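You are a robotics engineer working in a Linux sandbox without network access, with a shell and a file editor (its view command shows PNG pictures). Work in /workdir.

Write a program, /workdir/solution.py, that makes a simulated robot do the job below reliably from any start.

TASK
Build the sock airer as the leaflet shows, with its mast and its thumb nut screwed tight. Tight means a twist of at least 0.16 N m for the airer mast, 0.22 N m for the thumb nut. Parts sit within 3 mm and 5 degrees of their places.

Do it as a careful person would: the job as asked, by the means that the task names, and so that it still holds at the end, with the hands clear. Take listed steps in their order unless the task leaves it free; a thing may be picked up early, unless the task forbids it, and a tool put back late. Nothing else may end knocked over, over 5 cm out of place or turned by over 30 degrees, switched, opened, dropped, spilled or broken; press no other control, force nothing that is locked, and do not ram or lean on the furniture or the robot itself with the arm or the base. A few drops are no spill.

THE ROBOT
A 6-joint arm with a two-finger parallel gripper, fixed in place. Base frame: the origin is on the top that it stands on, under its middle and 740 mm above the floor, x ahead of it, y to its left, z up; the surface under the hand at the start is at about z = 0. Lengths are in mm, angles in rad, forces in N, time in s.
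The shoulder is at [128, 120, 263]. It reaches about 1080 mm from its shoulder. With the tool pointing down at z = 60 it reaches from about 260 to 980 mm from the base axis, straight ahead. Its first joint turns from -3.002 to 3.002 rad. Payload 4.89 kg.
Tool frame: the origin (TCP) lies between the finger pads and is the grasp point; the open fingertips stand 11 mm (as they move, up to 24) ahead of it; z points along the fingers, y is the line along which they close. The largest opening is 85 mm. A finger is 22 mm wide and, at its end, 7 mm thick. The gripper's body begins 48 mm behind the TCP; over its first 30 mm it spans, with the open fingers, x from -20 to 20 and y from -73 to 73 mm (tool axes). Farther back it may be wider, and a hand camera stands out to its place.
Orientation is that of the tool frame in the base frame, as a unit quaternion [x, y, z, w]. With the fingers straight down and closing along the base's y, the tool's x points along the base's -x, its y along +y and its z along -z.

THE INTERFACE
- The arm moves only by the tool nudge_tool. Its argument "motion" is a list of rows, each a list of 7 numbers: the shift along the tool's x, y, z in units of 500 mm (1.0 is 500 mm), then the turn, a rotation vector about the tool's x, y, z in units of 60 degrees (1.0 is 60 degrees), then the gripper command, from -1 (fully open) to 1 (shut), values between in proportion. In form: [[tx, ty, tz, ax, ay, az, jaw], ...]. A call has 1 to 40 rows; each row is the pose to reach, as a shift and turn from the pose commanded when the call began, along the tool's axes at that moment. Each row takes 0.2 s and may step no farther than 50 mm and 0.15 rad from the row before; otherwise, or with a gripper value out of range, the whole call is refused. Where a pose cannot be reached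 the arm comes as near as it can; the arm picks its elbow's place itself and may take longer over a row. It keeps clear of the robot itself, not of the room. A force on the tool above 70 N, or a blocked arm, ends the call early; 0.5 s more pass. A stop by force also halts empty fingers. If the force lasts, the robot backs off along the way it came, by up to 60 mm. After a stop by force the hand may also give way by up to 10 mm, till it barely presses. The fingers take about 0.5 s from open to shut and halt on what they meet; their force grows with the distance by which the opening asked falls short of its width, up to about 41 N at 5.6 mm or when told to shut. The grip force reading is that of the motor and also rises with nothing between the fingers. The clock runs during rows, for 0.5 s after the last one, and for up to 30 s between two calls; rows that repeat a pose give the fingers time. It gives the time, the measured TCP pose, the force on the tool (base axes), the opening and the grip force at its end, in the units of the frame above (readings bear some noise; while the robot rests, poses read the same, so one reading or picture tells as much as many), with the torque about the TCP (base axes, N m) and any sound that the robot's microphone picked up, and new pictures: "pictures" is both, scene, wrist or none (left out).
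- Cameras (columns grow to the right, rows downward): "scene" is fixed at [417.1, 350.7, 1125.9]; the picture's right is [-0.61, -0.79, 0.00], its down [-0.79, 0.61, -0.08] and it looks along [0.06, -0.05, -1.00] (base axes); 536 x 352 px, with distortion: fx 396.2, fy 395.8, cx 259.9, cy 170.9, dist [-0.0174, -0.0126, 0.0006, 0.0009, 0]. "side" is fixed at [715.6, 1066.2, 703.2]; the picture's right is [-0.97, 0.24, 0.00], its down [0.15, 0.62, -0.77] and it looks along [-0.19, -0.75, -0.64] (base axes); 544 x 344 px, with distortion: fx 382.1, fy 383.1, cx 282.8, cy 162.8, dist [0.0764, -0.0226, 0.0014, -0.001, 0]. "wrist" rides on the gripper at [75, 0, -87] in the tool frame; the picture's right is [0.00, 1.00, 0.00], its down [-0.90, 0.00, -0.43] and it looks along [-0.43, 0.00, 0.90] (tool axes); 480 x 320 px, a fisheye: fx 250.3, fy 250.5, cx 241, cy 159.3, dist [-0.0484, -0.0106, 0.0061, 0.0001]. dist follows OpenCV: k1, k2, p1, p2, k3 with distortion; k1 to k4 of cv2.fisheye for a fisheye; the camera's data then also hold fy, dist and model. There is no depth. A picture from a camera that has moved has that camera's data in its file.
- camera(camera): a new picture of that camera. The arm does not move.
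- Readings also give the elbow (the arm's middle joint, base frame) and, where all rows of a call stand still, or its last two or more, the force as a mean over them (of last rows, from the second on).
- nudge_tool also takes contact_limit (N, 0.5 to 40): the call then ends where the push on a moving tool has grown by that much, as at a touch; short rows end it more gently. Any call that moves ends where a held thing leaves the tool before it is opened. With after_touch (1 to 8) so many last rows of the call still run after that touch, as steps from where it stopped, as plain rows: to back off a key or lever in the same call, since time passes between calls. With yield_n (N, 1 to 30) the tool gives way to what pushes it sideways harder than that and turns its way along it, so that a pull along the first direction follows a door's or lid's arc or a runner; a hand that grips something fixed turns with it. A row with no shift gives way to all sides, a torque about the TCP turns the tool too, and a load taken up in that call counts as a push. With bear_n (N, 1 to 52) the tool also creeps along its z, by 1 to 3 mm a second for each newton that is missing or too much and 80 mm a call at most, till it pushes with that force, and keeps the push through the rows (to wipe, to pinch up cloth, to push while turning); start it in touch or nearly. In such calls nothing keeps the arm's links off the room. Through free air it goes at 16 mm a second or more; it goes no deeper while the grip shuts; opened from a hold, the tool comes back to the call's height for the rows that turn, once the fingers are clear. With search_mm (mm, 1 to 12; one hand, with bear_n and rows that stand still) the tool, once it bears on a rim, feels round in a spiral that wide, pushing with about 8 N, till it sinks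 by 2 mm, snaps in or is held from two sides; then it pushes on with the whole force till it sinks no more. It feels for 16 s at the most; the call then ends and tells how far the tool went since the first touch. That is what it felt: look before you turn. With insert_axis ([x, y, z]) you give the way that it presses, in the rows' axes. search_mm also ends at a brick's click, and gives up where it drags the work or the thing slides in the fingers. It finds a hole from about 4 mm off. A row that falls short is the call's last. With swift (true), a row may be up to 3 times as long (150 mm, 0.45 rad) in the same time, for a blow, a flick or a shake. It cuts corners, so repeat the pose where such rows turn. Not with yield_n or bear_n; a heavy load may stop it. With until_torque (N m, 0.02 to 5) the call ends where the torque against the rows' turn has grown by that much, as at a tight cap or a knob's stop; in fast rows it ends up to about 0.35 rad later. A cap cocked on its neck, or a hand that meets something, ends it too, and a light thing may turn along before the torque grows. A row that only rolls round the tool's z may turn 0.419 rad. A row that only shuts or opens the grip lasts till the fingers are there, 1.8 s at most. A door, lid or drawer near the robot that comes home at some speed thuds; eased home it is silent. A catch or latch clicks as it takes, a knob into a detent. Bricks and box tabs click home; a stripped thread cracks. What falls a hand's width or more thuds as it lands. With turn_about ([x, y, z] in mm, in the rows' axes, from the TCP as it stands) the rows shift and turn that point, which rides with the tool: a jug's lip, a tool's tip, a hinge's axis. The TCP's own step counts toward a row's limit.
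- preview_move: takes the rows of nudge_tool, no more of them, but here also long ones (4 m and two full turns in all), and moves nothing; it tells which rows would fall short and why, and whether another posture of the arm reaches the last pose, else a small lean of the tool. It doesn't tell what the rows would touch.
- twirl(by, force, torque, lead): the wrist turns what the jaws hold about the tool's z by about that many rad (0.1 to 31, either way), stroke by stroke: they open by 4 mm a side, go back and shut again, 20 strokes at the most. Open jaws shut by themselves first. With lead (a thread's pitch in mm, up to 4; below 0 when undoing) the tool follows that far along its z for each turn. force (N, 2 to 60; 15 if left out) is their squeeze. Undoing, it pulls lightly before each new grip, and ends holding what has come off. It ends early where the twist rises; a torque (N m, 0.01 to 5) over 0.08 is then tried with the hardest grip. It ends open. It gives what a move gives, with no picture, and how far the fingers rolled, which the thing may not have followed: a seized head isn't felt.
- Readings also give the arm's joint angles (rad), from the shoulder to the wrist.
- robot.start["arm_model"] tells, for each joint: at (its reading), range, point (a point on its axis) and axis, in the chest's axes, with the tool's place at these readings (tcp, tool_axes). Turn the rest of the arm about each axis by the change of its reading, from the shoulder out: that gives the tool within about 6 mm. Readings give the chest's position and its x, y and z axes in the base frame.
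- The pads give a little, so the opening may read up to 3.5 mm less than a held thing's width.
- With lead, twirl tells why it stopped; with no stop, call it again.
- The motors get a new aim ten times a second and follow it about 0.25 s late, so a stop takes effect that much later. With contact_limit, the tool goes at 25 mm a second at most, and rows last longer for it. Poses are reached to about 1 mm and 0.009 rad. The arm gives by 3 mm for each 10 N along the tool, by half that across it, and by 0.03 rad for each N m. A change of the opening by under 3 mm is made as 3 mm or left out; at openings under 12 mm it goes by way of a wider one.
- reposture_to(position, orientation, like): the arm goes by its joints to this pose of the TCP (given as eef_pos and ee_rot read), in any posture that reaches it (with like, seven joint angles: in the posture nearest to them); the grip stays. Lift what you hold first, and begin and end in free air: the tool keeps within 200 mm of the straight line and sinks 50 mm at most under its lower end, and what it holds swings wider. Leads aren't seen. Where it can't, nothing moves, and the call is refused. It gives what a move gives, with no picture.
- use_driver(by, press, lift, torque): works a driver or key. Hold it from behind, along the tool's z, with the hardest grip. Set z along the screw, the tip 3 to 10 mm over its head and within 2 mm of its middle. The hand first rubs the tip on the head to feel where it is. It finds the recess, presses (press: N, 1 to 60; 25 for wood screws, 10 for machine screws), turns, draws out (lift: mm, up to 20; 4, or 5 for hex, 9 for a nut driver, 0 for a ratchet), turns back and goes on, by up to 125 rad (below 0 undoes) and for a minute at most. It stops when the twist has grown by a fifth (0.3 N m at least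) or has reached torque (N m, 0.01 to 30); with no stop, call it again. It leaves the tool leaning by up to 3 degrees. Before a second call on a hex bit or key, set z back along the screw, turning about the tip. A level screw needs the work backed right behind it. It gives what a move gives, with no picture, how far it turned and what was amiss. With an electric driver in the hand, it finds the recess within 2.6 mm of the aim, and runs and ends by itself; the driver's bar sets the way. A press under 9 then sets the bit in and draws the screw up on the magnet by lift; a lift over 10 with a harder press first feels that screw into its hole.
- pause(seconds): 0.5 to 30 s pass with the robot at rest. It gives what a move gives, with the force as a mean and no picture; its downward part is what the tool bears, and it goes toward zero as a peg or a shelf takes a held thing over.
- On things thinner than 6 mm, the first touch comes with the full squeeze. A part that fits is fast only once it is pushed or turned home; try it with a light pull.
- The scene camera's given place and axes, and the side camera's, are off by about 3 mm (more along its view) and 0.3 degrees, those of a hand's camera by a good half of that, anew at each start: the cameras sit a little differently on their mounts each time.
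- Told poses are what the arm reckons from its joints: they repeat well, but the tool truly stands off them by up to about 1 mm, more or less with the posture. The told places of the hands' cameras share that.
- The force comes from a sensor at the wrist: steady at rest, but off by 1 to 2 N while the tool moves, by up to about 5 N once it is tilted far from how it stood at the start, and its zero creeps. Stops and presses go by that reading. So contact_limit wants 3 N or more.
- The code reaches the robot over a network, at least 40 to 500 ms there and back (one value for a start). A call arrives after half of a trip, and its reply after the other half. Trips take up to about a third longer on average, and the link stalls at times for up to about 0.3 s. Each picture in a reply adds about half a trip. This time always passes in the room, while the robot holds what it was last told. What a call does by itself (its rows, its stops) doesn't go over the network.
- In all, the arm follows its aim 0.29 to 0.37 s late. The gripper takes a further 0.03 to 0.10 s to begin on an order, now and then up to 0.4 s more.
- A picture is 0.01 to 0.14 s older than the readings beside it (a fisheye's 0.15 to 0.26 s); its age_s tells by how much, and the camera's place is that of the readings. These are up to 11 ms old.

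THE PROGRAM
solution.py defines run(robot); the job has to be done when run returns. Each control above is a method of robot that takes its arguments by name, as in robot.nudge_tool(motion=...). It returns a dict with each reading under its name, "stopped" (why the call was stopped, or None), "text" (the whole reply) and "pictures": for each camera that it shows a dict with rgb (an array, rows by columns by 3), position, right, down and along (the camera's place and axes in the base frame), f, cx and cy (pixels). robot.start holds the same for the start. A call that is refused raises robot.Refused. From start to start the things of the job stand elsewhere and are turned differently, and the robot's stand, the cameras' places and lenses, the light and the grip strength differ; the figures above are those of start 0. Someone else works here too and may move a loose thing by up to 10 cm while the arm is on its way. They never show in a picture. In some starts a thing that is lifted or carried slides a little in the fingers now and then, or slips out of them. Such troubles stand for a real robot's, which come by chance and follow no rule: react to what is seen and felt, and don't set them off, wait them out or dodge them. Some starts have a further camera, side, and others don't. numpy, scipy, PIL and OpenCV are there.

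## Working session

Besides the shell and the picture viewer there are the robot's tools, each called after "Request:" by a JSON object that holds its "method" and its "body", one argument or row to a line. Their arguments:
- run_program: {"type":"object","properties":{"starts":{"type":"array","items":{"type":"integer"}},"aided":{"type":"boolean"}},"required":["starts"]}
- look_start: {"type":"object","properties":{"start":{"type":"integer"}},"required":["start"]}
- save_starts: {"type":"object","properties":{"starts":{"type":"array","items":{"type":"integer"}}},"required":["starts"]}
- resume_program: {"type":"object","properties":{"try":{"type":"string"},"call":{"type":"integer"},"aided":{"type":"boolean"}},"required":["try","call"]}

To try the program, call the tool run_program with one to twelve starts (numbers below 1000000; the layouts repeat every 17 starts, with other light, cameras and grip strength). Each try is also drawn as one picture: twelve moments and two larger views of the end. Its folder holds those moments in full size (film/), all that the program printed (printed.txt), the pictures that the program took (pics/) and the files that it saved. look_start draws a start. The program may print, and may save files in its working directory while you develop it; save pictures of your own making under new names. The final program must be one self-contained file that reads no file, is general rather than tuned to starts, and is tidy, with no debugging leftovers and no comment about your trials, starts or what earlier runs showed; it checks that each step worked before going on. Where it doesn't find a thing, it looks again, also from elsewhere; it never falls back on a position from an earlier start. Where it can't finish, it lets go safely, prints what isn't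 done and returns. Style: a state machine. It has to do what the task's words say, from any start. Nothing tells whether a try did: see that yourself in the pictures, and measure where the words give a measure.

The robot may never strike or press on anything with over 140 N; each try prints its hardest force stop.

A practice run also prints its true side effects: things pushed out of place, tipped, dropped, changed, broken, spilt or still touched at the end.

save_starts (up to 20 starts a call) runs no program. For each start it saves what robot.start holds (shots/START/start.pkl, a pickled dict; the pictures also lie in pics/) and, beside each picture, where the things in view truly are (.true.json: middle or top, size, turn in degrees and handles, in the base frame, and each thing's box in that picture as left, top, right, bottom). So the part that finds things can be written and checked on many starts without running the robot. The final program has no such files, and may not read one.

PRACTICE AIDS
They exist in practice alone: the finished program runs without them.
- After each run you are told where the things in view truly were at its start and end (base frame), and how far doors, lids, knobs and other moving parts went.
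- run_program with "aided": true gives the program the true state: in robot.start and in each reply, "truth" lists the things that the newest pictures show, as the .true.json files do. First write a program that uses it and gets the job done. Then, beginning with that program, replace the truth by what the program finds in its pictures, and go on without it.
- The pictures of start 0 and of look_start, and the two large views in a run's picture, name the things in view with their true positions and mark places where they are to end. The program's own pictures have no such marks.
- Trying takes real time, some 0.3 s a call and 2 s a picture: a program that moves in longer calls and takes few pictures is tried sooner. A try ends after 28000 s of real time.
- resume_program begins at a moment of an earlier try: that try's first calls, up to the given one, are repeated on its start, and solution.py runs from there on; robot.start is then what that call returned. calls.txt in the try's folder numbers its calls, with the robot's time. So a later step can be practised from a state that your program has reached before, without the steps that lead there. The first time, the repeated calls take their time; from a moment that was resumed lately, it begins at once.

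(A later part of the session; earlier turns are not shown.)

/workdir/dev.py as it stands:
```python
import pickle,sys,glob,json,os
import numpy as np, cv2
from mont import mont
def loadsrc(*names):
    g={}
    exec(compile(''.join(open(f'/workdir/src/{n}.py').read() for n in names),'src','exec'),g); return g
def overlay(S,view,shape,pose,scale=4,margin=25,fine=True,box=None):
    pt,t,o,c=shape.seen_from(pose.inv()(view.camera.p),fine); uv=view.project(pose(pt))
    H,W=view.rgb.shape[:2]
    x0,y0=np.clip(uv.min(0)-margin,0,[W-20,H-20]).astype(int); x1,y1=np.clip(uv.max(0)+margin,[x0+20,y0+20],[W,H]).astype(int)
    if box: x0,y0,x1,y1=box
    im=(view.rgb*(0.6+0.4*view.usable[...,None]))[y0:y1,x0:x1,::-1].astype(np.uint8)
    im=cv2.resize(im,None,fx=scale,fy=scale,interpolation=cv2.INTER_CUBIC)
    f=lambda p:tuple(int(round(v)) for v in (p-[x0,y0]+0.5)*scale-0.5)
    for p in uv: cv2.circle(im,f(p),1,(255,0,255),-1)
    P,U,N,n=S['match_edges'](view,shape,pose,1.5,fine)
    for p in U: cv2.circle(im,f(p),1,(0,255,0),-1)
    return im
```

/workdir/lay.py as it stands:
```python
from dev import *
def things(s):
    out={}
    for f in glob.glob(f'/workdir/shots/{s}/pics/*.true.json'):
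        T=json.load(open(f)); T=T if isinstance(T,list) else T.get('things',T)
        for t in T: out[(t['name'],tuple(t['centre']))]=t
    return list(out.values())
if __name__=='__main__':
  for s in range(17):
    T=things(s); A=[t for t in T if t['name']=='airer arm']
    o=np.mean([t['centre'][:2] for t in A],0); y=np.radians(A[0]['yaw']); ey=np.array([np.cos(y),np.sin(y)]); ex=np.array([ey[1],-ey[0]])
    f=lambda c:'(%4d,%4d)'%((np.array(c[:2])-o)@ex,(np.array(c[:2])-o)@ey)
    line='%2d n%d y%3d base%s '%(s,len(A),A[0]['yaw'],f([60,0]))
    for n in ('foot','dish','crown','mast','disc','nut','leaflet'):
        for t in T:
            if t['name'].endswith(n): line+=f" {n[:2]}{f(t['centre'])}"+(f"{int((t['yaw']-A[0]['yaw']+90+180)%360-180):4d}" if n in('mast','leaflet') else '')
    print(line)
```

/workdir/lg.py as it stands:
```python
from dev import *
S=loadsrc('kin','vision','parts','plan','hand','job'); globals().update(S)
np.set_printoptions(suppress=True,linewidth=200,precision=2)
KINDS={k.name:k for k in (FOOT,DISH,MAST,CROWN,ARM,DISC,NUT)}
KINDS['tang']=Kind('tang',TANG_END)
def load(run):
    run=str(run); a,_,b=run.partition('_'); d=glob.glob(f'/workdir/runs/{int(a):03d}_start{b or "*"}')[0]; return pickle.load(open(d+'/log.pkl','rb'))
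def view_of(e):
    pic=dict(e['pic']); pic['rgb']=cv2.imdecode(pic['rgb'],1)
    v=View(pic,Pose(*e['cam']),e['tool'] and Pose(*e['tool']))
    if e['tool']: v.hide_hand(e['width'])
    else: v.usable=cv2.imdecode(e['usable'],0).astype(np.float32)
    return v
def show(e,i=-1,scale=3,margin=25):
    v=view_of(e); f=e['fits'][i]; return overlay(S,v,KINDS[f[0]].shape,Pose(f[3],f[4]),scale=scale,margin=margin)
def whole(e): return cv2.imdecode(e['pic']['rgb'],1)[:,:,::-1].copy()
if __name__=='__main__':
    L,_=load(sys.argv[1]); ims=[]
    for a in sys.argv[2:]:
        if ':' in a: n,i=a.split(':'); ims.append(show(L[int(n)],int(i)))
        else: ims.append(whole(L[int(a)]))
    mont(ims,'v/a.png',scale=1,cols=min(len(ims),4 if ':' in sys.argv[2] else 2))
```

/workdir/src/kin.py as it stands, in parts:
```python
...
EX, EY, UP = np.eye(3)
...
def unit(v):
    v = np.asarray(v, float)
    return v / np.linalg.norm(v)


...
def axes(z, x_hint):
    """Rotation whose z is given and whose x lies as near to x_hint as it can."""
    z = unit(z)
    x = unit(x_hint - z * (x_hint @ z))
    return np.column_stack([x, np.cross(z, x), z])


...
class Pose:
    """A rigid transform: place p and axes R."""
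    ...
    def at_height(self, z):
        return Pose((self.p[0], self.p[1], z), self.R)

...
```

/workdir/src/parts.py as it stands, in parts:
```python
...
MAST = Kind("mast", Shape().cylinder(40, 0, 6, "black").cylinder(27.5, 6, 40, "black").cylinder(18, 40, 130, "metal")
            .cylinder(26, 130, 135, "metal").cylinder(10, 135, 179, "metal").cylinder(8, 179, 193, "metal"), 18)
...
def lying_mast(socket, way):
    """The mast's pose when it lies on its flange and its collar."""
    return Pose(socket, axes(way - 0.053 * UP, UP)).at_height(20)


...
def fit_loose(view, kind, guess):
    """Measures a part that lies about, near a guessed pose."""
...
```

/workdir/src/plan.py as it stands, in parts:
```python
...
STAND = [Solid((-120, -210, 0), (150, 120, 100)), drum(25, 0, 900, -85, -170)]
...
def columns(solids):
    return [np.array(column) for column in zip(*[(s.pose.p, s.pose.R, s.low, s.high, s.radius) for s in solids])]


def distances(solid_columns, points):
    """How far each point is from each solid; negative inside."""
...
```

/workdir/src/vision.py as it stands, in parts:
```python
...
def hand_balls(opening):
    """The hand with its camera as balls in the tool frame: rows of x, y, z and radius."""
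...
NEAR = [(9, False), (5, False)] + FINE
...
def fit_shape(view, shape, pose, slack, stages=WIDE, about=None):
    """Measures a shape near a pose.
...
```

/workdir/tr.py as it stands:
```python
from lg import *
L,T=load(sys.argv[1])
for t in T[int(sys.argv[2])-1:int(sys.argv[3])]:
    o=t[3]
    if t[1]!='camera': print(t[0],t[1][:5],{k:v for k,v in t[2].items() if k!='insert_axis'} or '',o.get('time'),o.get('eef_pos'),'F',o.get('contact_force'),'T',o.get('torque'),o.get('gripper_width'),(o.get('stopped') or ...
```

```bash
cd /workdir
grep -n -m1 -B14 -A12 "TROUBLE Trouble('the arm fell" runs/031_start26/log.txt | cut -c1-200; cat t10.py
```

```text
58-CHOOSE dish call 39 t 69
59-LOOK mast call 39 t 69
60-    view 15 wrist_view call 41 tcp [  86.7 -286.1  106.5]
61-      fit mast 0.44 120 moved [ 8.95  7.   -1.42] [-0.2  0.3 -0.9] at [  -3.9 -285.8   18.6]
62-GRASP mast call 41 t 74
63-    view 16 wrist_view call 44 tcp [  60.5 -270.7   34.5]
64-      fit mast 0.70 121 moved [12.95  4.29 -2.03] [-0.3  1.2  1. ] at [   9.  -281.5   16.6]
65-  TROUBLE Trouble('it has moved')
66-    grip [16.17  4.33 64.95] [-0.95 -0.25 -0.17] open 28 cost 3.0 w 27.9 aside False
67-RECOVER mast call 44 t 80
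68-LOOK mast call 46 t 82
69-    view 17 wrist_view call 48 tcp [ 152.5 -278.5  149.1]
70-      fit mast 0.63 173 moved [-0.02  7.63  9.91] [-1.9  5.1 -2.9] at [   9.  -273.9   26.5]
71-GRASP mast call 48 t 86
72:  TROUBLE Trouble('the arm fell short')
73-    grip [16.42  4.4  62.  ] [-0.97 -0.26  0.  ] open 36 cost 2.6 w 36.0 aside True
74-RECOVER mast call 51 t 92
75-LOOK mast call 53 t 94
76-    view 18 wrist_view call 55 tcp [  90.8 -278.1  107.6]
77-      fit mast 0.75 200 moved [-1.5  -1.64 -0.29] [ 0.6 -1.8  0.8] at [   7.5 -275.5   26.2]
78-GRASP mast call 55 t 97
79-  TROUBLE Trouble('the arm fell short')
80-    grip [16.42  4.4  62.  ] [-0.97 -0.26  0.  ] open 36 cost 2.6 w 36.0 aside True
81-RECOVER mast call 58 t 101
82-LOOK mast call 60 t 103
83-    view 19 wrist_view call 62 tcp [  86.3 -279.2  109.9]
84-      fit mast 0.76 203 moved [ 0.39  0.79 -1.27] [ 0.  -0.2 -0.3] at [   7.9 -274.7   24.9]
from dev import *
from lay import things
import time
S=loadsrc('kin','vision','parts','plan'); globals().update(S)
np.set_printoptions(suppress=True,linewidth=200,precision=2)
def true_pose(t,kind):
    c=np.array(t['centre'],float); y=heading(math.radians(t['yaw'])); tl=math.radians(t['tilt'])
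    if kind is ARM: return Pose(c*[1,1,0]-53*y+22.5*UP,axes(UP,y))
    if kind is MAST:
        z=y*math.sin(tl)+UP*math.cos(tl); return Pose(c-97*z,axes(z,UP))
    return Pose(c-UP*t['size'][2]/2)
def room_of(s):
    st=pickle.load(open(f'shots/{s}/start.pkl','rb')); T=things(s); r=Room(Kinematics(st))
    for k in (FOOT,DISH,MAST,CROWN,ARM,DISC,NUT):
        for p,t in zip(r.of_kind(k),[t for t in T if t['name'].endswith(k.name)]): p.pose=true_pose(t,k)
    A=r.of_kind(ARM); F=Pose(np.mean([a.pose((53,0,0)) for a in A],0)*[1,1,0],axes(UP,-A[0].pose.R[:,1]))
    r.fixtures=[b.placed(a.pose) for a in A for b in BERTH]+[b.placed(F) for b in BACKDROP]+[b.placed(F@Pose((268,-162,0))) for b in BOARD]
    L=[t for t in T if t['name'].endswith('leaflet')]
    r.fixtures.append(leaflet_solid(215).placed(Pose(np.array(L[0]['centre'])*[1,1,0],turn(math.radians(L[0]['yaw']+180)*UP) if False else F.R)@Pose((0,-96,0))) if L else leaflet_solid(215).placed(F@Pose((0,100,0))))
    return st,r,F
if __name__=='__main__':
  for s in [int(a) for a in sys.argv[1:]] or range(17):
    st,r,F=room_of(s); here=Pose(st['eef_pos'],Rotation.from_quat(st['ee_rot']).as_matrix()); line='%2d'%s; t0=time.time(); ax=r.foot.pose.p*[1,1,0]
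    q0=r.kinematics.solve(Pose(ax+220*UP,pointing_down(bearing(ax)+3)))[0]; n=0
    for p in r.parts[1:]:
        k=p.kind
        if k is ARM: seats=[(0,Pose(ax+177*UP,turn((q0+math.pi/6+pocket_angle(n))*UP))@Pose((19,0,0)))]; n+=1
        else: seats=[(0,Pose(ax+(SEAT[k]+6*(k is MAST))*UP,turn(y*UP))) for y in YAWS]
        c,g=r.best_grasp(p,seats,here)
        if g is None: line+=' %s:NONE'%k.name; p.pose=seats[0][1]; continue
        tool=p.pose@g.pose; hov=backed(tool,HOVER)
        r1=r.space(g.opening).route(here,hov); cs,seat=r.best_seat(p,g,seats); over=(seat@g.pose).shifted(70*UP)
        r2=r.space(k.width,p,g.pose.inv()).route(hov,over)
        line+=' %s:%.1f/%.1f'%(k.name[:2],g.cost,c)+('' if r1 else '!R1')+('' if r2 else '!R2')
        p.pose=seat; here=backed(seat@g.pose,60)
    print(line,'%.0fs'%(time.time()-t0),flush=True)
```

```bash
cd /workdir && python3 tr.py 31_26 41 52 | cut -c1-250; python3 - <<'E'
from lg import *
L,T=load('31_26')
for i in (15,16,17,18):
    print(i,[ (t['centre'],t['yaw'],t['tilt']) for t in L[i]['truth'] if t['name'].endswith('mast')])
print(T[49][3], T[49][4]); print(T[50][3], T[50][4])
E
python3 lg.py 31_26 15 16 17 18
```

```text
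42 nudge  95.4 [83.9, -285.2, 106.5] F [0.7, 0.9, -0.5] T [-0.1, 0.07, 0.08] 27.6  mean force: [0.52, 0.96, -0.4]
43 nudge {'contact_limit': 5.0} 99.7 [60.5, -270.7, 34.5] F [0.7, 0.9, -0.4] T [-0.07, 0.06, 0.06] 27.9  
45 nudge  101.6 [60.4, -270.7, 34.5] F [0.4, 0.8, -0.4] T [-0.08, 0.04, 0.06] 27.9  mean force: [0.34, 0.72, -0.45]
46 nudge  103.2 [80.9, -270.8, 114.6] F [0.3, 0.7, -0.8] T [-0.08, 0.04, 0.05] 27.6  
47 nudge  108.2 [152.5, -278.5, 149.1] F [0.3, 0.5, -0.9] T [-0.08, 0.05, 0.07] 85.2  mean force: [0.47, 0.71, -0.73]
49 nudge  113.9 [90.2, -278.1, 108.7] F [0.3, 0.8, -0.6] T [-0.07, 0.02, 0.05] 36.0  mean force: [0.02, 0.64, -0.71]
50 nudge {'contact_limit': 5.0} 117.7 [75.3, -264.0, 46.1] F [0.3, 0.4, -0.6] T [-0.03, 0.03, 0.04] 36.0  out of reach, approached as far as the arm can: row 12 (row 12: the arm would meet the rob
51 nudge {'contact_limit': 5.0} 118.9 [75.3, -264.1, 46.1] F [0.0, 0.5, -0.8] T [-0.04, 0.0, 0.03] 36.0  out of reach, approached as far as the arm can: row 1 (row 1: the arm would meet the robot
52 nudge  120.2 [75.3, -264.1, 46.1] F [0.1, 0.3, -0.6] T [-0.01, 0.0, 0.03] 36.0  mean force: [0.15, 0.26, -0.66]
15 [([102.0, -254.0, 16.0], 16.0, 92)]
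16 [([102.0, -254.0, 16.0], 84.0, 92)]
17 [([101.0, -249.0, 16.0], 99.0, 92)]
18 [([101.0, -249.0, 16.0], 99.0, 92)]
{'stopped': None, 'time': 117.7, 'eef_pos': [75.3, -264.0, 46.1], 'contact_force': [0.3, 0.4, -0.6], 'torque': [-0.03, 0.03, 0.04], 'gripper_width': 36.0} out of reach, approached as far as the arm can: row 12 (row 12: the arm would meet the robot's body; short by 5.0 mm and 0.0 rad)
{'stopped': None, 'time': 118.9, 'eef_pos': [75.3, -264.1, 46.1], 'contact_force': [0.0, 0.5, -0.8], 'torque': [-0.04, 0.0, 0.03], 'gripper_width': 36.0} out of reach, approached as far as the arm can: row 1 (row 1: the arm would meet the robot's body; short by 11.0 mm and 0.0 rad)
```

View /workdir/v/a.png

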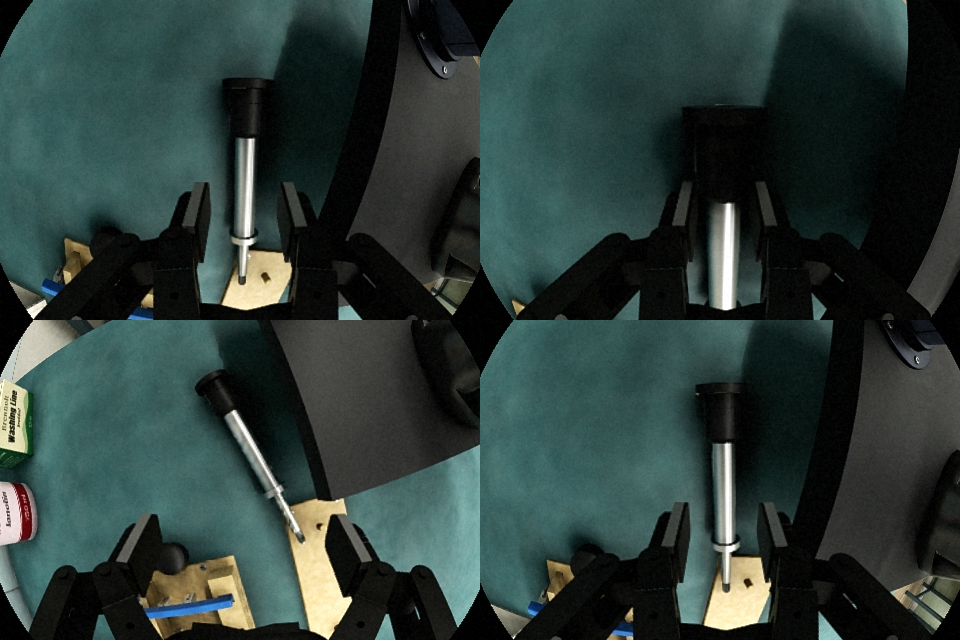

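```bash
cd /workdir
cat > t30.py <<'E'
from lg import *
L,T=load('31_26')
cols=columns(STAND)
def gap(tool,op):
    b=hand_balls(op); d=distances(cols,tool(b[:,:3]))-b[:,3]; i=np.unravel_index(d.argmin(),d.shape); return d.min().round(1), b[i[1]].round()
print(gap(Pose(*L[16]['tool']),28))
t=Pose(*L[18]['tool']); print(t.R[:,2]); print(gap(Pose((75.3,-264.1,46.1),t.R),36))
for i in range(15,len(L)):
    if L[i]['tool']: print(i,L[i]['state'],gap(Pose(*L[i]['tool']),round(L[i]['width'])),L[i]['tool'][0].round())
print([ (t[0],t[3]['eef_pos']) for t in T if 'out of reach' in t[4]][::2])
L,T=load('26_9')
for i in range(12,22):
    if L[i]['tool']: print(i,L[i]['state'],gap(Pose(*L[i]['tool']),round(L[i]['width'])),L[i]['tool'][0].round())
E
python3 t30.py; ls *.py | tr '\n' ' '
```

```text
(np.float64(8.4), array([-14.,  63., -58.,   0.]))
[-0.23  0.2  -0.95]
(np.float64(6.3), array([-14.,  56., -43.,   0.]))
15 LOOK (np.float64(42.1), array([-14.,  32.,   4.,   0.])) [  87. -286.  106.]
16 GRASP (np.float64(8.4), array([-14.,  63., -58.,   0.])) [  60. -271.   34.]
17 LOOK (np.float64(44.8), array([-6., 50., 11.,  0.])) [ 152. -278.  149.]
18 LOOK (np.float64(35.0), array([-14.,  32.,   4.,   0.])) [  91. -278.  108.]
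19 LOOK (np.float64(36.9), array([-14.,  32.,   4.,   0.])) [  86. -279.  110.]
20 LOOK (np.float64(36.0), array([-14.,  32.,   4.,   0.])) [  86. -279.  109.]
21 LOOK (np.float64(36.9), array([-14.,  32.,   4.,   0.])) [  85. -280.  108.]
22 LOOK (np.float64(35.7), array([-14.,  32.,   4.,   0.])) [  85. -279.  107.]
23 LOOK (np.float64(35.7), array([-14.,  32.,   4.,   0.])) [  84. -278.  108.]
24 LOOK (np.float64(38.7), array([-14.,  28.,   5.,   0.])) [  83. -279.  106.]
25 GRASP (np.float64(7.6), array([-14.,  63., -58.,   0.])) [  70. -263.   36.]
26 LOOK (np.float64(44.1), array([-6., 50., 11.,  0.])) [ 152. -274.  150.]
27 LOOK (np.float64(37.0), array([-14.,  32.,   4.,   0.])) [  86. -279.  110.]
28 GRASP (np.float64(7.7), array([-14.,  63., -58.,   0.])) [  71. -263.   37.]
29 LOOK (np.float64(43.1), array([-6., 50., 11.,  0.])) [ 152. -273.  150.]
30 LOOK (np.float64(43.2), array([-11.,  50.,  11.,   0.])) [ 150. -275.  150.]
31 LOOK (np.float64(43.9), array([-11.,  50.,  11.,   0.])) [ 151. -275.  150.]
[(50, [75.3, -264.0, 46.1]), (57, [73.0, -264.3, 45.0]), (64, [73.1, -264.4, 44.7]), (71, [71.6, -264.4, 42.2]), (78, [71.9, -264.4, 42.4]), (85, [71.8, -264.2, 42.0]), (92, [70.9, -263.0, 38.1]), (101, [70.3, -262.4, 35.4]), (108, [72.1, -264.2, 41.8]), (117, [71.4, -262.8, 36.7])]
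12 GRASP (np.float64(498.7), array([ 14.,  68., -88.,   0.])) [ 718. -128.   34.]
13 AIM (np.float64(287.6), array([ 14.,  63., -58.,   0.])) [ 494. -242.  104.]
14 CHECK (np.float64(275.3), array([ 14.,  62., -31.,   0.])) [ 482. -277.   91.]
15 LOOK (np.float64(39.5), array([-14.,  32.,   4.,   0.])) [  83. -283.  108.]
16 GRASP (np.float64(29.8), array([-14.,  54., -43.,   0.])) [  75. -273.   38.]
18 SEEK (np.float64(324.2), array([-11., -50.,  11.,   0.])) [ 448. -186.  320.]
19 LOOK (np.float64(649.0), array([-14., -68., -88.,   0.])) [ 857. -305.  111.]
21 SEEK (np.float64(556.8), array([-14., -74., -39.,   0.])) [ 710. -310.  320.]
dev.py e1.py ex1.py ex2.py ex3.py ex4.py ex5.py ex6.py ex7.py ex8.py ex9.py geo.py lay.py lg.py lib0.py mont.py solution.py sub.py t1.py t10.py t11.py t12.py t13.py t14.py t15.py t16.py t17.py t18.py t19.py t2.py t20.py t21.py t22.py t23.py t24.py t25.py t26.py t27.py t28.py t29.py t3.py t30.py t4.py t5.py t6.py t7.py t8.py t9.py tr.py 
```

```bash
cd /workdir && cat > t31.py <<'E'
from lg import *
import os
rows=[]
for d in sorted(glob.glob('runs/0*_start*')):
    if not os.path.exists(d+'/log.pkl') or int(d[5:8])<26: continue
    L,_=pickle.load(open(d+'/log.pkl','rb')); n=0
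    for i,e in enumerate(L):
        if e['part']=='mast' and e['state'] in('LOOK','GRASP') and e['fits'] and e['truth'] and n<5:
            t=[t for t in e['truth'] if t['name'].endswith('mast')]
            if not t: continue
            n+=1; f=e['fits'][0]; rows.append((d[5:],i,e,Pose(f[1],f[2]),np.array(t[0]['centre']),t[0]['tilt']))
def err(fit,c): 
    p=fit.pose; return '%s z%4.1f t%4.1f %.2f %3d'%(((p((0,0,97))-c)@p.R).round(1),p.p[2],math.degrees(math.acos(p.R[2,2])),fit.share,fit.count)
if __name__=='__main__':
  for d,i,e,g,c,tilt in rows:
    v=view_of(e); f=fit_loose(v,MAST,g)
    way=unit(f.pose.R[:,2]*(1,1,0)); g2=lying_mast(f.pose.p,way)
    f2=fit_shape(v,MAST.shape,g2,(0.3,8,8,0.05,0.004,0),NEAR,g2@Pose(80*UP))
    print(d,i,e['state'][0],c[2],tilt,'|',err(f,c),'|',err(f2,c))
E
python3 t31.py
```

```text
026_start0 15 L 15.0 93 | [ 0.5 -0.2  0.2] z23.1 t94.5 0.76 209 | [-0.1 -0.2 -0.3] z20.3 t93.1 0.74 203
026_start0 16 G 15.0 93 | [-0.1 -0.  -0.3] z20.0 t93.0 0.61 118 | [-0.1 -0.  -0.3] z20.0 t93.0 0.62 120
026_start13 15 L 17.0 97 | [-2.1  1.1 -0.1] z22.5 t94.5 0.64 175 | [-2.3  1.1 -0.5] z20.1 t93.2 0.65 181
026_start13 16 G 17.0 97 | [ 1.5  0.2 -1.4] z30.9 t97.3 0.75 132 | [-1.9  0.2 -0.5] z20.7 t93.3 0.59 107
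026_start13 17 L 17.0 97 | [ 1.1  0.2 -0. ] z30.5 t97.3 0.77 199 | [-2.1  0.1  0.4] z20.3 t93.2 0.68 179
026_start13 18 G 17.0 97 | [ 1.   0.1 -0.6] z29.7 t96.9 0.80 142 | [-2.3  0.2  2.1] z20.2 t93.3 0.53  98
026_start13 20 L 15.0 93 | [ 0.3 -0.2 -0.8] z21.4 t93.6 0.76 199 | [-0.2 -0.2 -0.6] z20.3 t93.2 0.75 196
026_start5 15 L 15.0 93 | [ 2.2 -0.   0.2] z21.9 t92.8 0.84 232 | [0.2 0.  0.4] z20.3 t93.0 0.73 202
026_start5 16 G 15.0 93 | [1.7 0.3 0. ] z20.8 t92.4 0.72 143 | [ 0.1  0.3 -0.2] z20.2 t93.0 0.69 136
026_start7 15 L 15.0 93 | [1.6 0.6 0.1] z23.8 t94.2 0.72 196 | [ 0.   0.5 -0.3] z20.3 t93.1 0.67 184
026_start7 16 G 15.0 93 | [0.6 0.5 0. ] z19.8 t92.5 0.64 126 | [0.  0.5 0.1] z20.0 t92.9 0.64 127
026_start9 15 L 16.0 92 | [ 0.4 -1.  -7.6] z26.3 t95.5 0.62 187 | [-1.2 -1.3 -0.6] z19.6 t92.8 0.71 193
026_start9 16 G 16.0 92 | [ 1.4 -0.3 -0.1] z21.5 t92.4 0.69 159 | [-1.  -1.6 -0.2] z20.1 t93.0 0.59 118
026_start9 19 L 16.0 92 | [ -32.5 -730.8 -151.1] z28.1 t100.2 0.15  41 | [  -9.2 -729.4 -154.6] z19.9 t93.0 0.14  42
031_start18 15 L 15.0 93 | [ 1.2 -1.   1.1] z22.6 t93.8 0.69 189 | [ 0.1 -0.9  0.5] z20.1 t93.0 0.67 184
031_start18 16 G 15.0 93 | [ 0.9 -0.3  0. ] z18.1 t91.3 0.61 121 | [-0.1 -0.5  0.3] z19.8 t92.9 0.58 118
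031_start20 15 L 15.0 93 | [-0.5  0.1 -0.8] z21.0 t93.8 0.62 171 | [-0.2  0.1 -1. ] z20.1 t93.1 0.64 176
031_start20 16 G 15.0 93 | [-0.1  0.8 -1. ] z19.4 t92.6 0.80 163 | [-0.2  0.8 -0.9] z19.9 t93.0 0.81 177
031_start21 15 L 15.0 93 | [ 0.6 -0.6 -0.1] z22.9 t94.3 0.65 180 | [-0.1 -0.5 -0.7] z20.3 t93.1 0.66 181
031_start21 16 G 15.0 93 | [ 0.8 -0.4 -0.6] z19.7 t92.3 0.70 145 | [ 0.1 -0.4 -0.5] z20.0 t92.9 0.67 139
031_start23 15 L 15.0 93 | [1.3 0.1 0.2] z21.6 t93.1 0.59 161 | [0.2 0.1 0.2] z20.3 t93.0 0.61 167
031_start23 16 G 15.0 93 | [ 0.7 -0.2 -0.5] z20.1 t92.6 0.70 161 | [ 0.2 -0.3 -0.6] z20.0 t92.8 0.70 163
031_start24 15 L 15.0 93 | [1.1 0.2 0.7] z22.6 t93.8 0.70 192 | [0.2 0.  0.4] z20.4 t93.1 0.66 181
031_start24 16 G 15.0 93 | [0.8 0.2 0.1] z20.4 t92.8 0.61 121 | [0.1 0.2 0.1] z20.1 t93.0 0.64 128
031_start25 15 L 15.0 93 | [ 2.  -0.7 -1.2] z23.5 t93.8 0.67 176 | [ 0.  -0.5 -0.8] z20.2 t93.0 0.67 175
031_start25 16 G 15.0 93 | [ 1.5 -0.9 -1.1] z22.4 t93.5 0.69 167 | [ 0.1 -0.8 -1. ] z20.3 t93.0 0.64 159
031_start26 15 L 16.0 92 | [ -3.9  -0.7 -13.6] z18.6 t93.4 0.44 120 | [-1.9 -0.1 -9. ] z19.8 t93.1 0.51 140
031_start26 16 G 16.0 92 | [-7.2 -2.8  0.4] z16.6 t94.6 0.70 121 | [-1.1 -1.4 -0.3] z20.2 t93.2 0.55  90
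031_start26 17 L 16.0 92 | [-6.3 -0.1  1.3] z26.5 t100.1 0.63 173 | [-0.8  0.5 -0.1] z20.5 t93.1 0.71 194
031_start26 18 L 16.0 92 | [-3.6 -0.3 -0.6] z26.2 t98.1 0.75 200 | [-0.8  0.8 -0.2] z19.8 t92.7 0.72 196
031_start26 19 L 16.0 92 | [-4.5 -0.4  0.1] z24.9 t97.9 0.76 203 | [-0.8  0.5 -0.2] z19.9 t92.8 0.80 222
031_start27 15 L 15.0 93 | [ 0.6 -0.6 -0. ] z21.4 t93.4 0.71 195 | [ 0.  -0.7 -0.2] z20.2 t93.1 0.67 186
031_start27 16 G 15.0 93 | [-0.2 -0.8  0.3] z23.9 t95.4 0.49  94 | [-0.1 -1.3 -0.5] z19.9 t92.9 0.51  99
031_start28 15 L 18.0 91 | [ 0.9 -0.1 -0.4] z19.9 t90.6 0.75 205 | [-3.1 -0.2 -0.6] z19.8 t92.9 0.63 174
031_start28 16 G 18.0 91 | [ 0.4  0.4 -0.8] z18.4 t90.0 0.80 143 | [-3.1  0.3 -0.8] z19.6 t92.8 0.66 120
031_start29 15 L 15.0 93 | [ 0.5 -0.3 -0.8] z22.5 t94.1 0.78 200 | [-0.2  0.  -0.4] z20.3 t93.3 0.76 198
031_start29 16 G 15.0 93 | [ 0.7 -0.3 -0.8] z21.7 t93.5 0.72 171 | [ 0.1 -0.2 -0.6] z20.7 t93.3 0.67 163
031_start29 17 L 15.0 93 | [1.3 0.2 0.2] z22.9 t93.9 0.79 218 | [0.1 0.2 0.1] z20.4 t93.1 0.78 216
031_start29 18 G 15.0 93 | [0.4 0.3 0. ] z19.8 t92.6 0.73 148 | [0.1 0.3 0.1] z20.0 t92.9 0.74 150
031_start31 17 L 17.0 97 | [-0.2 -0.6  0. ] z26.6 t95.8 0.75 208 | [-2.  -0.5  0.1] z20.4 t93.2 0.71 194
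031_start31 18 G 17.0 97 | [ 2.4 -1.3  0.5] z28.4 t95.4 0.70 147 | [-2.  -1.2  0.3] z20.5 t93.2 0.55 101
031_start33 15 L 21.0 90 | [0.1 0.3 0. ] z18.5 t88.5 0.77 207 | [-6.5  0.1 -0.2] z19.4 t92.8 0.73 196
031_start33 16 G 21.0 90 | [-0.1  0.5  0.9] z19.9 t89.4 0.69 158 | [-6.2  0.5  0.4] z19.8 t92.9 0.62 145
```

```bash
cd /workdir && cat > t32.py <<'E'
from t31 import *
def rest(v,pose,level,dip):
    g=Pose(pose.p,axes(unit(pose.R[:,2]*(1,1,0))-dip*UP,UP)).at_height(20+level)
    return fit_shape(v,MAST.shape,g,(0.1,8,12,0.05,0.008,0),NEAR,g)
import time
for d,i,e,g,c,tilt in rows:
    v=view_of(e); f=fit_loose(v,MAST,g)
    a,b=rest(v,f.pose,0,0.04),rest(v,f.pose,8,0.105)
    if tilt!=93 or b.count>a.count*0.97 or abs((a.pose((0,0,97))-c)[2])>0.9: print(d,i,e['state'][0],c[2],tilt,'|',err(a,c),'|',err(b,c), 'B' if b.count>a.count else '')
E
python3 t32.py
```

```text
026_start0 15 L 15.0 93 | [ 0.4 -0.2 -0.3] z20.0 t92.7 0.75 205 | [ 2.5 -0.2  0.6] z27.9 t96.2 0.73 199 
026_start0 16 G 15.0 93 | [ 1.4  0.2 -0.1] z20.0 t92.1 0.56 108 | [2.3 0.2 1.4] z27.7 t96.3 0.48  91 
026_start13 15 L 17.0 97 | [-2.2  1.  -0.5] z20.0 t93.1 0.64 176 | [0.5 0.4 0.7] z27.9 t96.2 0.65 180 B
026_start13 16 G 17.0 97 | [-3.2  0.5  4.2] z19.8 t93.7 0.54 106 | [-0.1  0.1  0.6] z27.8 t96.5 0.72 129 B
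026_start13 17 L 17.0 97 | [-3.2  0.   3.1] z19.9 t93.7 0.63 166 | [-0.2  0.1  0.4] z28.0 t96.6 0.72 188 B
026_start13 18 G 17.0 97 | [-3.1  0.2  3.7] z19.9 t93.6 0.56 113 | [-0.   0.   0.4] z27.9 t96.5 0.77 141 B
026_start5 15 L 15.0 93 | [ 1.5  0.  -0. ] z20.0 t92.1 0.83 228 | [ 2.6 -0.1  1. ] z27.8 t96.1 0.74 204 
026_start5 16 G 15.0 93 | [ 1.3  0.2 -0.1] z20.0 t92.2 0.72 150 | [3.3 0.3 1.2] z27.8 t95.7 0.52 100 
026_start7 15 L 15.0 93 | [ 0.3  0.6 -0.4] z20.0 t92.8 0.67 183 | [3.  0.7 0. ] z28.0 t95.9 0.68 200 B
026_start7 16 G 15.0 93 | [1.1 0.5 0.1] z20.0 t92.3 0.67 131 | [2.5 0.4 1.9] z27.7 t96.2 0.46  87 
026_start9 15 L 16.0 92 | [ 0.2 -0.9 -0.6] z19.7 t92.1 0.75 206 | [-0.  -1.1 -1.5] z27.3 t96.6 0.68 182 
026_start9 16 G 16.0 92 | [ 1.1 -0.4 -0.2] z20.0 t91.7 0.63 124 | [ 2.6  0.3 -1.3] z28.1 t95.5 0.57 109 
026_start9 19 L 16.0 92 | [  -7.2 -727.3 -170.2] z20.0 t92.5 0.18  48 | [ -13.7 -727.7 -167. ] z28.0 t95.9 0.16  44 
031_start18 15 L 15.0 93 | [ 0.7 -0.8  0.5] z20.0 t92.6 0.71 194 | [ 2.9 -1.1  1.7] z27.9 t96.0 0.73 201 B
031_start18 16 G 15.0 93 | [ 0.9 -0.4  0.4] z20.0 t92.4 0.59 117 | [3.5 0.9 2.5] z27.7 t95.6 0.37  71 
031_start20 15 L 15.0 93 | [ 0.3  0.1 -1. ] z20.0 t92.7 0.63 172 | [ 1.1  0.4 -0.1] z27.8 t97.0 0.61 167 
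031_start21 16 G 15.0 93 | [ 0.9 -0.4 -0.5] z20.0 t92.4 0.70 145 | [ 3.1 -0.4 -1. ] z28.0 t95.8 0.60 122 
031_start24 15 L 15.0 93 | [0.6 0.  0.2] z20.0 t92.6 0.65 178 | [3.  0.4 1.8] z27.8 t95.9 0.68 185 B
031_start25 15 L 15.0 93 | [ 0.4 -0.5 -1. ] z20.0 t92.7 0.65 170 | [ 4.1 -0.8 -1.9] z28.0 t95.2 0.65 167 
031_start26 15 L 16.0 92 | [ -1.3   0.1 -10. ] z19.8 t92.8 0.49 135 | [ -0.2   0.5 -11. ] z27.7 t96.3 0.44 121 
031_start26 16 G 16.0 92 | [-0.1 -1.9 -0.2] z20.0 t92.4 0.59  98 | [ 3.2 -1.1 -0.2] z28.0 t95.2 0.58  88 
031_start26 17 L 16.0 92 | [ 0.2  0.6 -0.2] z20.1 t92.3 0.71 193 | [1.5 0.8 1.7] z27.9 t96.3 0.63 171 
031_start26 18 L 16.0 92 | [ 0.2  1.  -0.3] z20.0 t92.2 0.80 217 | [ 3.1  1.7 -0.6] z28.0 t95.2 0.75 220 B
031_start26 19 L 16.0 92 | [-0.1  0.7  0.1] z20.0 t92.5 0.83 251 | [ 3.   1.7 -0.7] z28.0 t95.3 0.75 201 
031_start27 15 L 15.0 93 | [ 0.6 -0.7 -0.3] z20.0 t92.6 0.68 187 | [ 3.2 -0.4  1.2] z27.8 t95.8 0.68 185 
031_start27 16 G 15.0 93 | [ 1.5 -1.4 -0.3] z20.0 t92.1 0.53 102 | [ 2.  -0.7  0.7] z27.9 t96.5 0.49  92 
031_start28 15 L 18.0 91 | [ 0.2 -0.1 -0.3] z20.0 t91.1 0.73 201 | [0.5 0.1 0.8] z27.8 t95.6 0.58 160 
031_start28 16 G 18.0 91 | [-0.3  0.3 -0.7] z20.0 t91.3 0.75 133 | [-1.1 -0.4 -1.2] z28.0 t96.5 0.52  93 
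031_start29 17 L 15.0 93 | [ 0.8  0.2 -0.2] z20.0 t92.5 0.77 212 | [3.2 0.1 1.3] z27.8 t95.8 0.76 208 
031_start31 17 L 17.0 97 | [-1.  -0.5  0.2] z20.0 t92.4 0.68 187 | [ 0.4 -0.6  0.2] z28.0 t96.2 0.78 235 B
031_start31 18 G 17.0 97 | [-1.3 -0.3  0.1] z20.0 t92.6 0.53  97 | [ 1.7 -1.4  0.5] z28.0 t95.6 0.81 146 B
031_start33 15 L 21.0 90 | [-4.3  0.2  0.7] z20.0 t91.9 0.69 187 | [-3.8  0.   5. ] z27.4 t96.4 0.66 180 
031_start33 16 G 21.0 90 | [-4.1  0.6  0.8] z20.0 t91.8 0.64 149 | [-4.   0.7  4.1] z27.6 t96.6 0.55 128 
```

```bash
cd /workdir && cat > t33.py <<'E'
from lg import *
import os
for d in sorted(glob.glob('runs/0*_start*')):
    if not os.path.exists(d+'/log.pkl') or int(d[5:8])<26: continue
    L,_=pickle.load(open(d+'/log.pkl','rb')); line=d[5:]
    for name in ('dish','mast','crown','disc','nut'):
      for i,e in enumerate(L):
        if e['part']==name and e['state']=='CHECK' and e['fits'] and e['truth']:
            t=[t for t in e['truth'] if t['name'].endswith(name)][0]; f=e['fits'][0]
            line+='  %s[%d] %.1f(%.2f) true %d'%(name,i,f[3][2],f[5],t['centre'][2]-{'dish':11,'mast':97,'crown':12,'disc':4,'nut':12.5}[name]); break
    print(line)
E
python3 t33.py
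```

```text
026_start0  dish[14] 14.3(0.97) true 14  mast[18] 41.4(0.75) true 42  crown[25] 170.2(0.91) true 171
026_start13  dish[14] 14.1(1.00) true 14  mast[23] 41.7(0.76) true 42  crown[31] 171.0(0.87) true 172  disc[64] 212.1(0.90) true 210  nut[68] 224.6(1.00) true 224
026_start15
026_start5  dish[14] 14.8(0.96) true 14  mast[18] 41.8(0.82) true 42  crown[25] 171.7(0.88) true 171  disc[56] 213.0(0.90) true 210  nut[60] 224.7(1.00) true 224
026_start7  dish[14] 14.2(0.98) true 14
026_start9  dish[14] 15.7(0.97) true 14
027_start5
028_start5
029_start5
030_start5
031_start18  dish[14] 14.5(1.00) true 14  crown[25] 171.0(0.93) true 171  disc[53] 212.0(0.89) true 210  nut[57] 224.7(0.96) true 224
031_start20  dish[14] 14.3(0.98) true 14  mast[18] 42.0(0.84) true 42  crown[25] 171.1(0.84) true 172  disc[55] 210.9(0.75) true 210  nut[59] 225.0(1.00) true 224
031_start21  dish[14] 14.6(0.98) true 14  mast[18] 41.5(0.82) true 42  crown[25] 171.3(0.94) true 171  disc[53] 211.0(0.83) true 210  nut[57] 225.0(0.97) true 224
031_start23  dish[14] 14.6(0.97) true 14  mast[18] 41.7(0.86) true 42  crown[34] 172.5(0.55) true 172
031_start24  dish[14] 14.6(0.98) true 14  mast[18] 41.9(0.84) true 42  crown[25] 170.9(0.88) true 171  disc[65] 212.1(0.84) true 210  nut[69] 224.5(0.97) true 224
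031_start25  dish[14] 15.9(0.99) true 14  mast[18] 40.6(0.82) true 42  crown[25] 172.1(0.89) true 171  disc[53] 214.0(0.83) true 210
031_start26  dish[14] 14.4(0.97) true 14
031_start27  dish[14] 14.2(0.98) true 14  mast[18] 41.7(0.82) true 42  crown[25] 171.1(0.94) true 171  disc[53] 212.5(0.92) true 210  nut[57] 224.9(1.00) true 224
031_start28  dish[14] 14.4(0.93) true 14  mast[18] 41.4(0.81) true 42  crown[25] 171.4(0.89) true 172  disc[55] 212.7(0.83) true 210  nut[59] 223.3(1.00) true 224
031_start29  dish[14] 14.1(0.97) true 14  mast[20] 41.5(0.85) true 42  crown[27] 171.3(0.93) true 171  disc[55] 210.5(0.89) true 210  nut[59] 225.2(1.00) true 224
031_start31  dish[16] 15.9(0.98) true 14  mast[20] 41.2(0.84) true 42  crown[27] 171.6(0.91) true 171  disc[56] 213.6(0.83) true 210  nut[70] 225.0(1.00) true 224
031_start33  dish[14] 14.6(1.00) true 14  mast[18] 41.5(0.71) true 42  crown[25] 171.1(0.84) true 172  disc[56] 211.7(0.94) true 210  nut[60] 224.0(1.00) true 224
```

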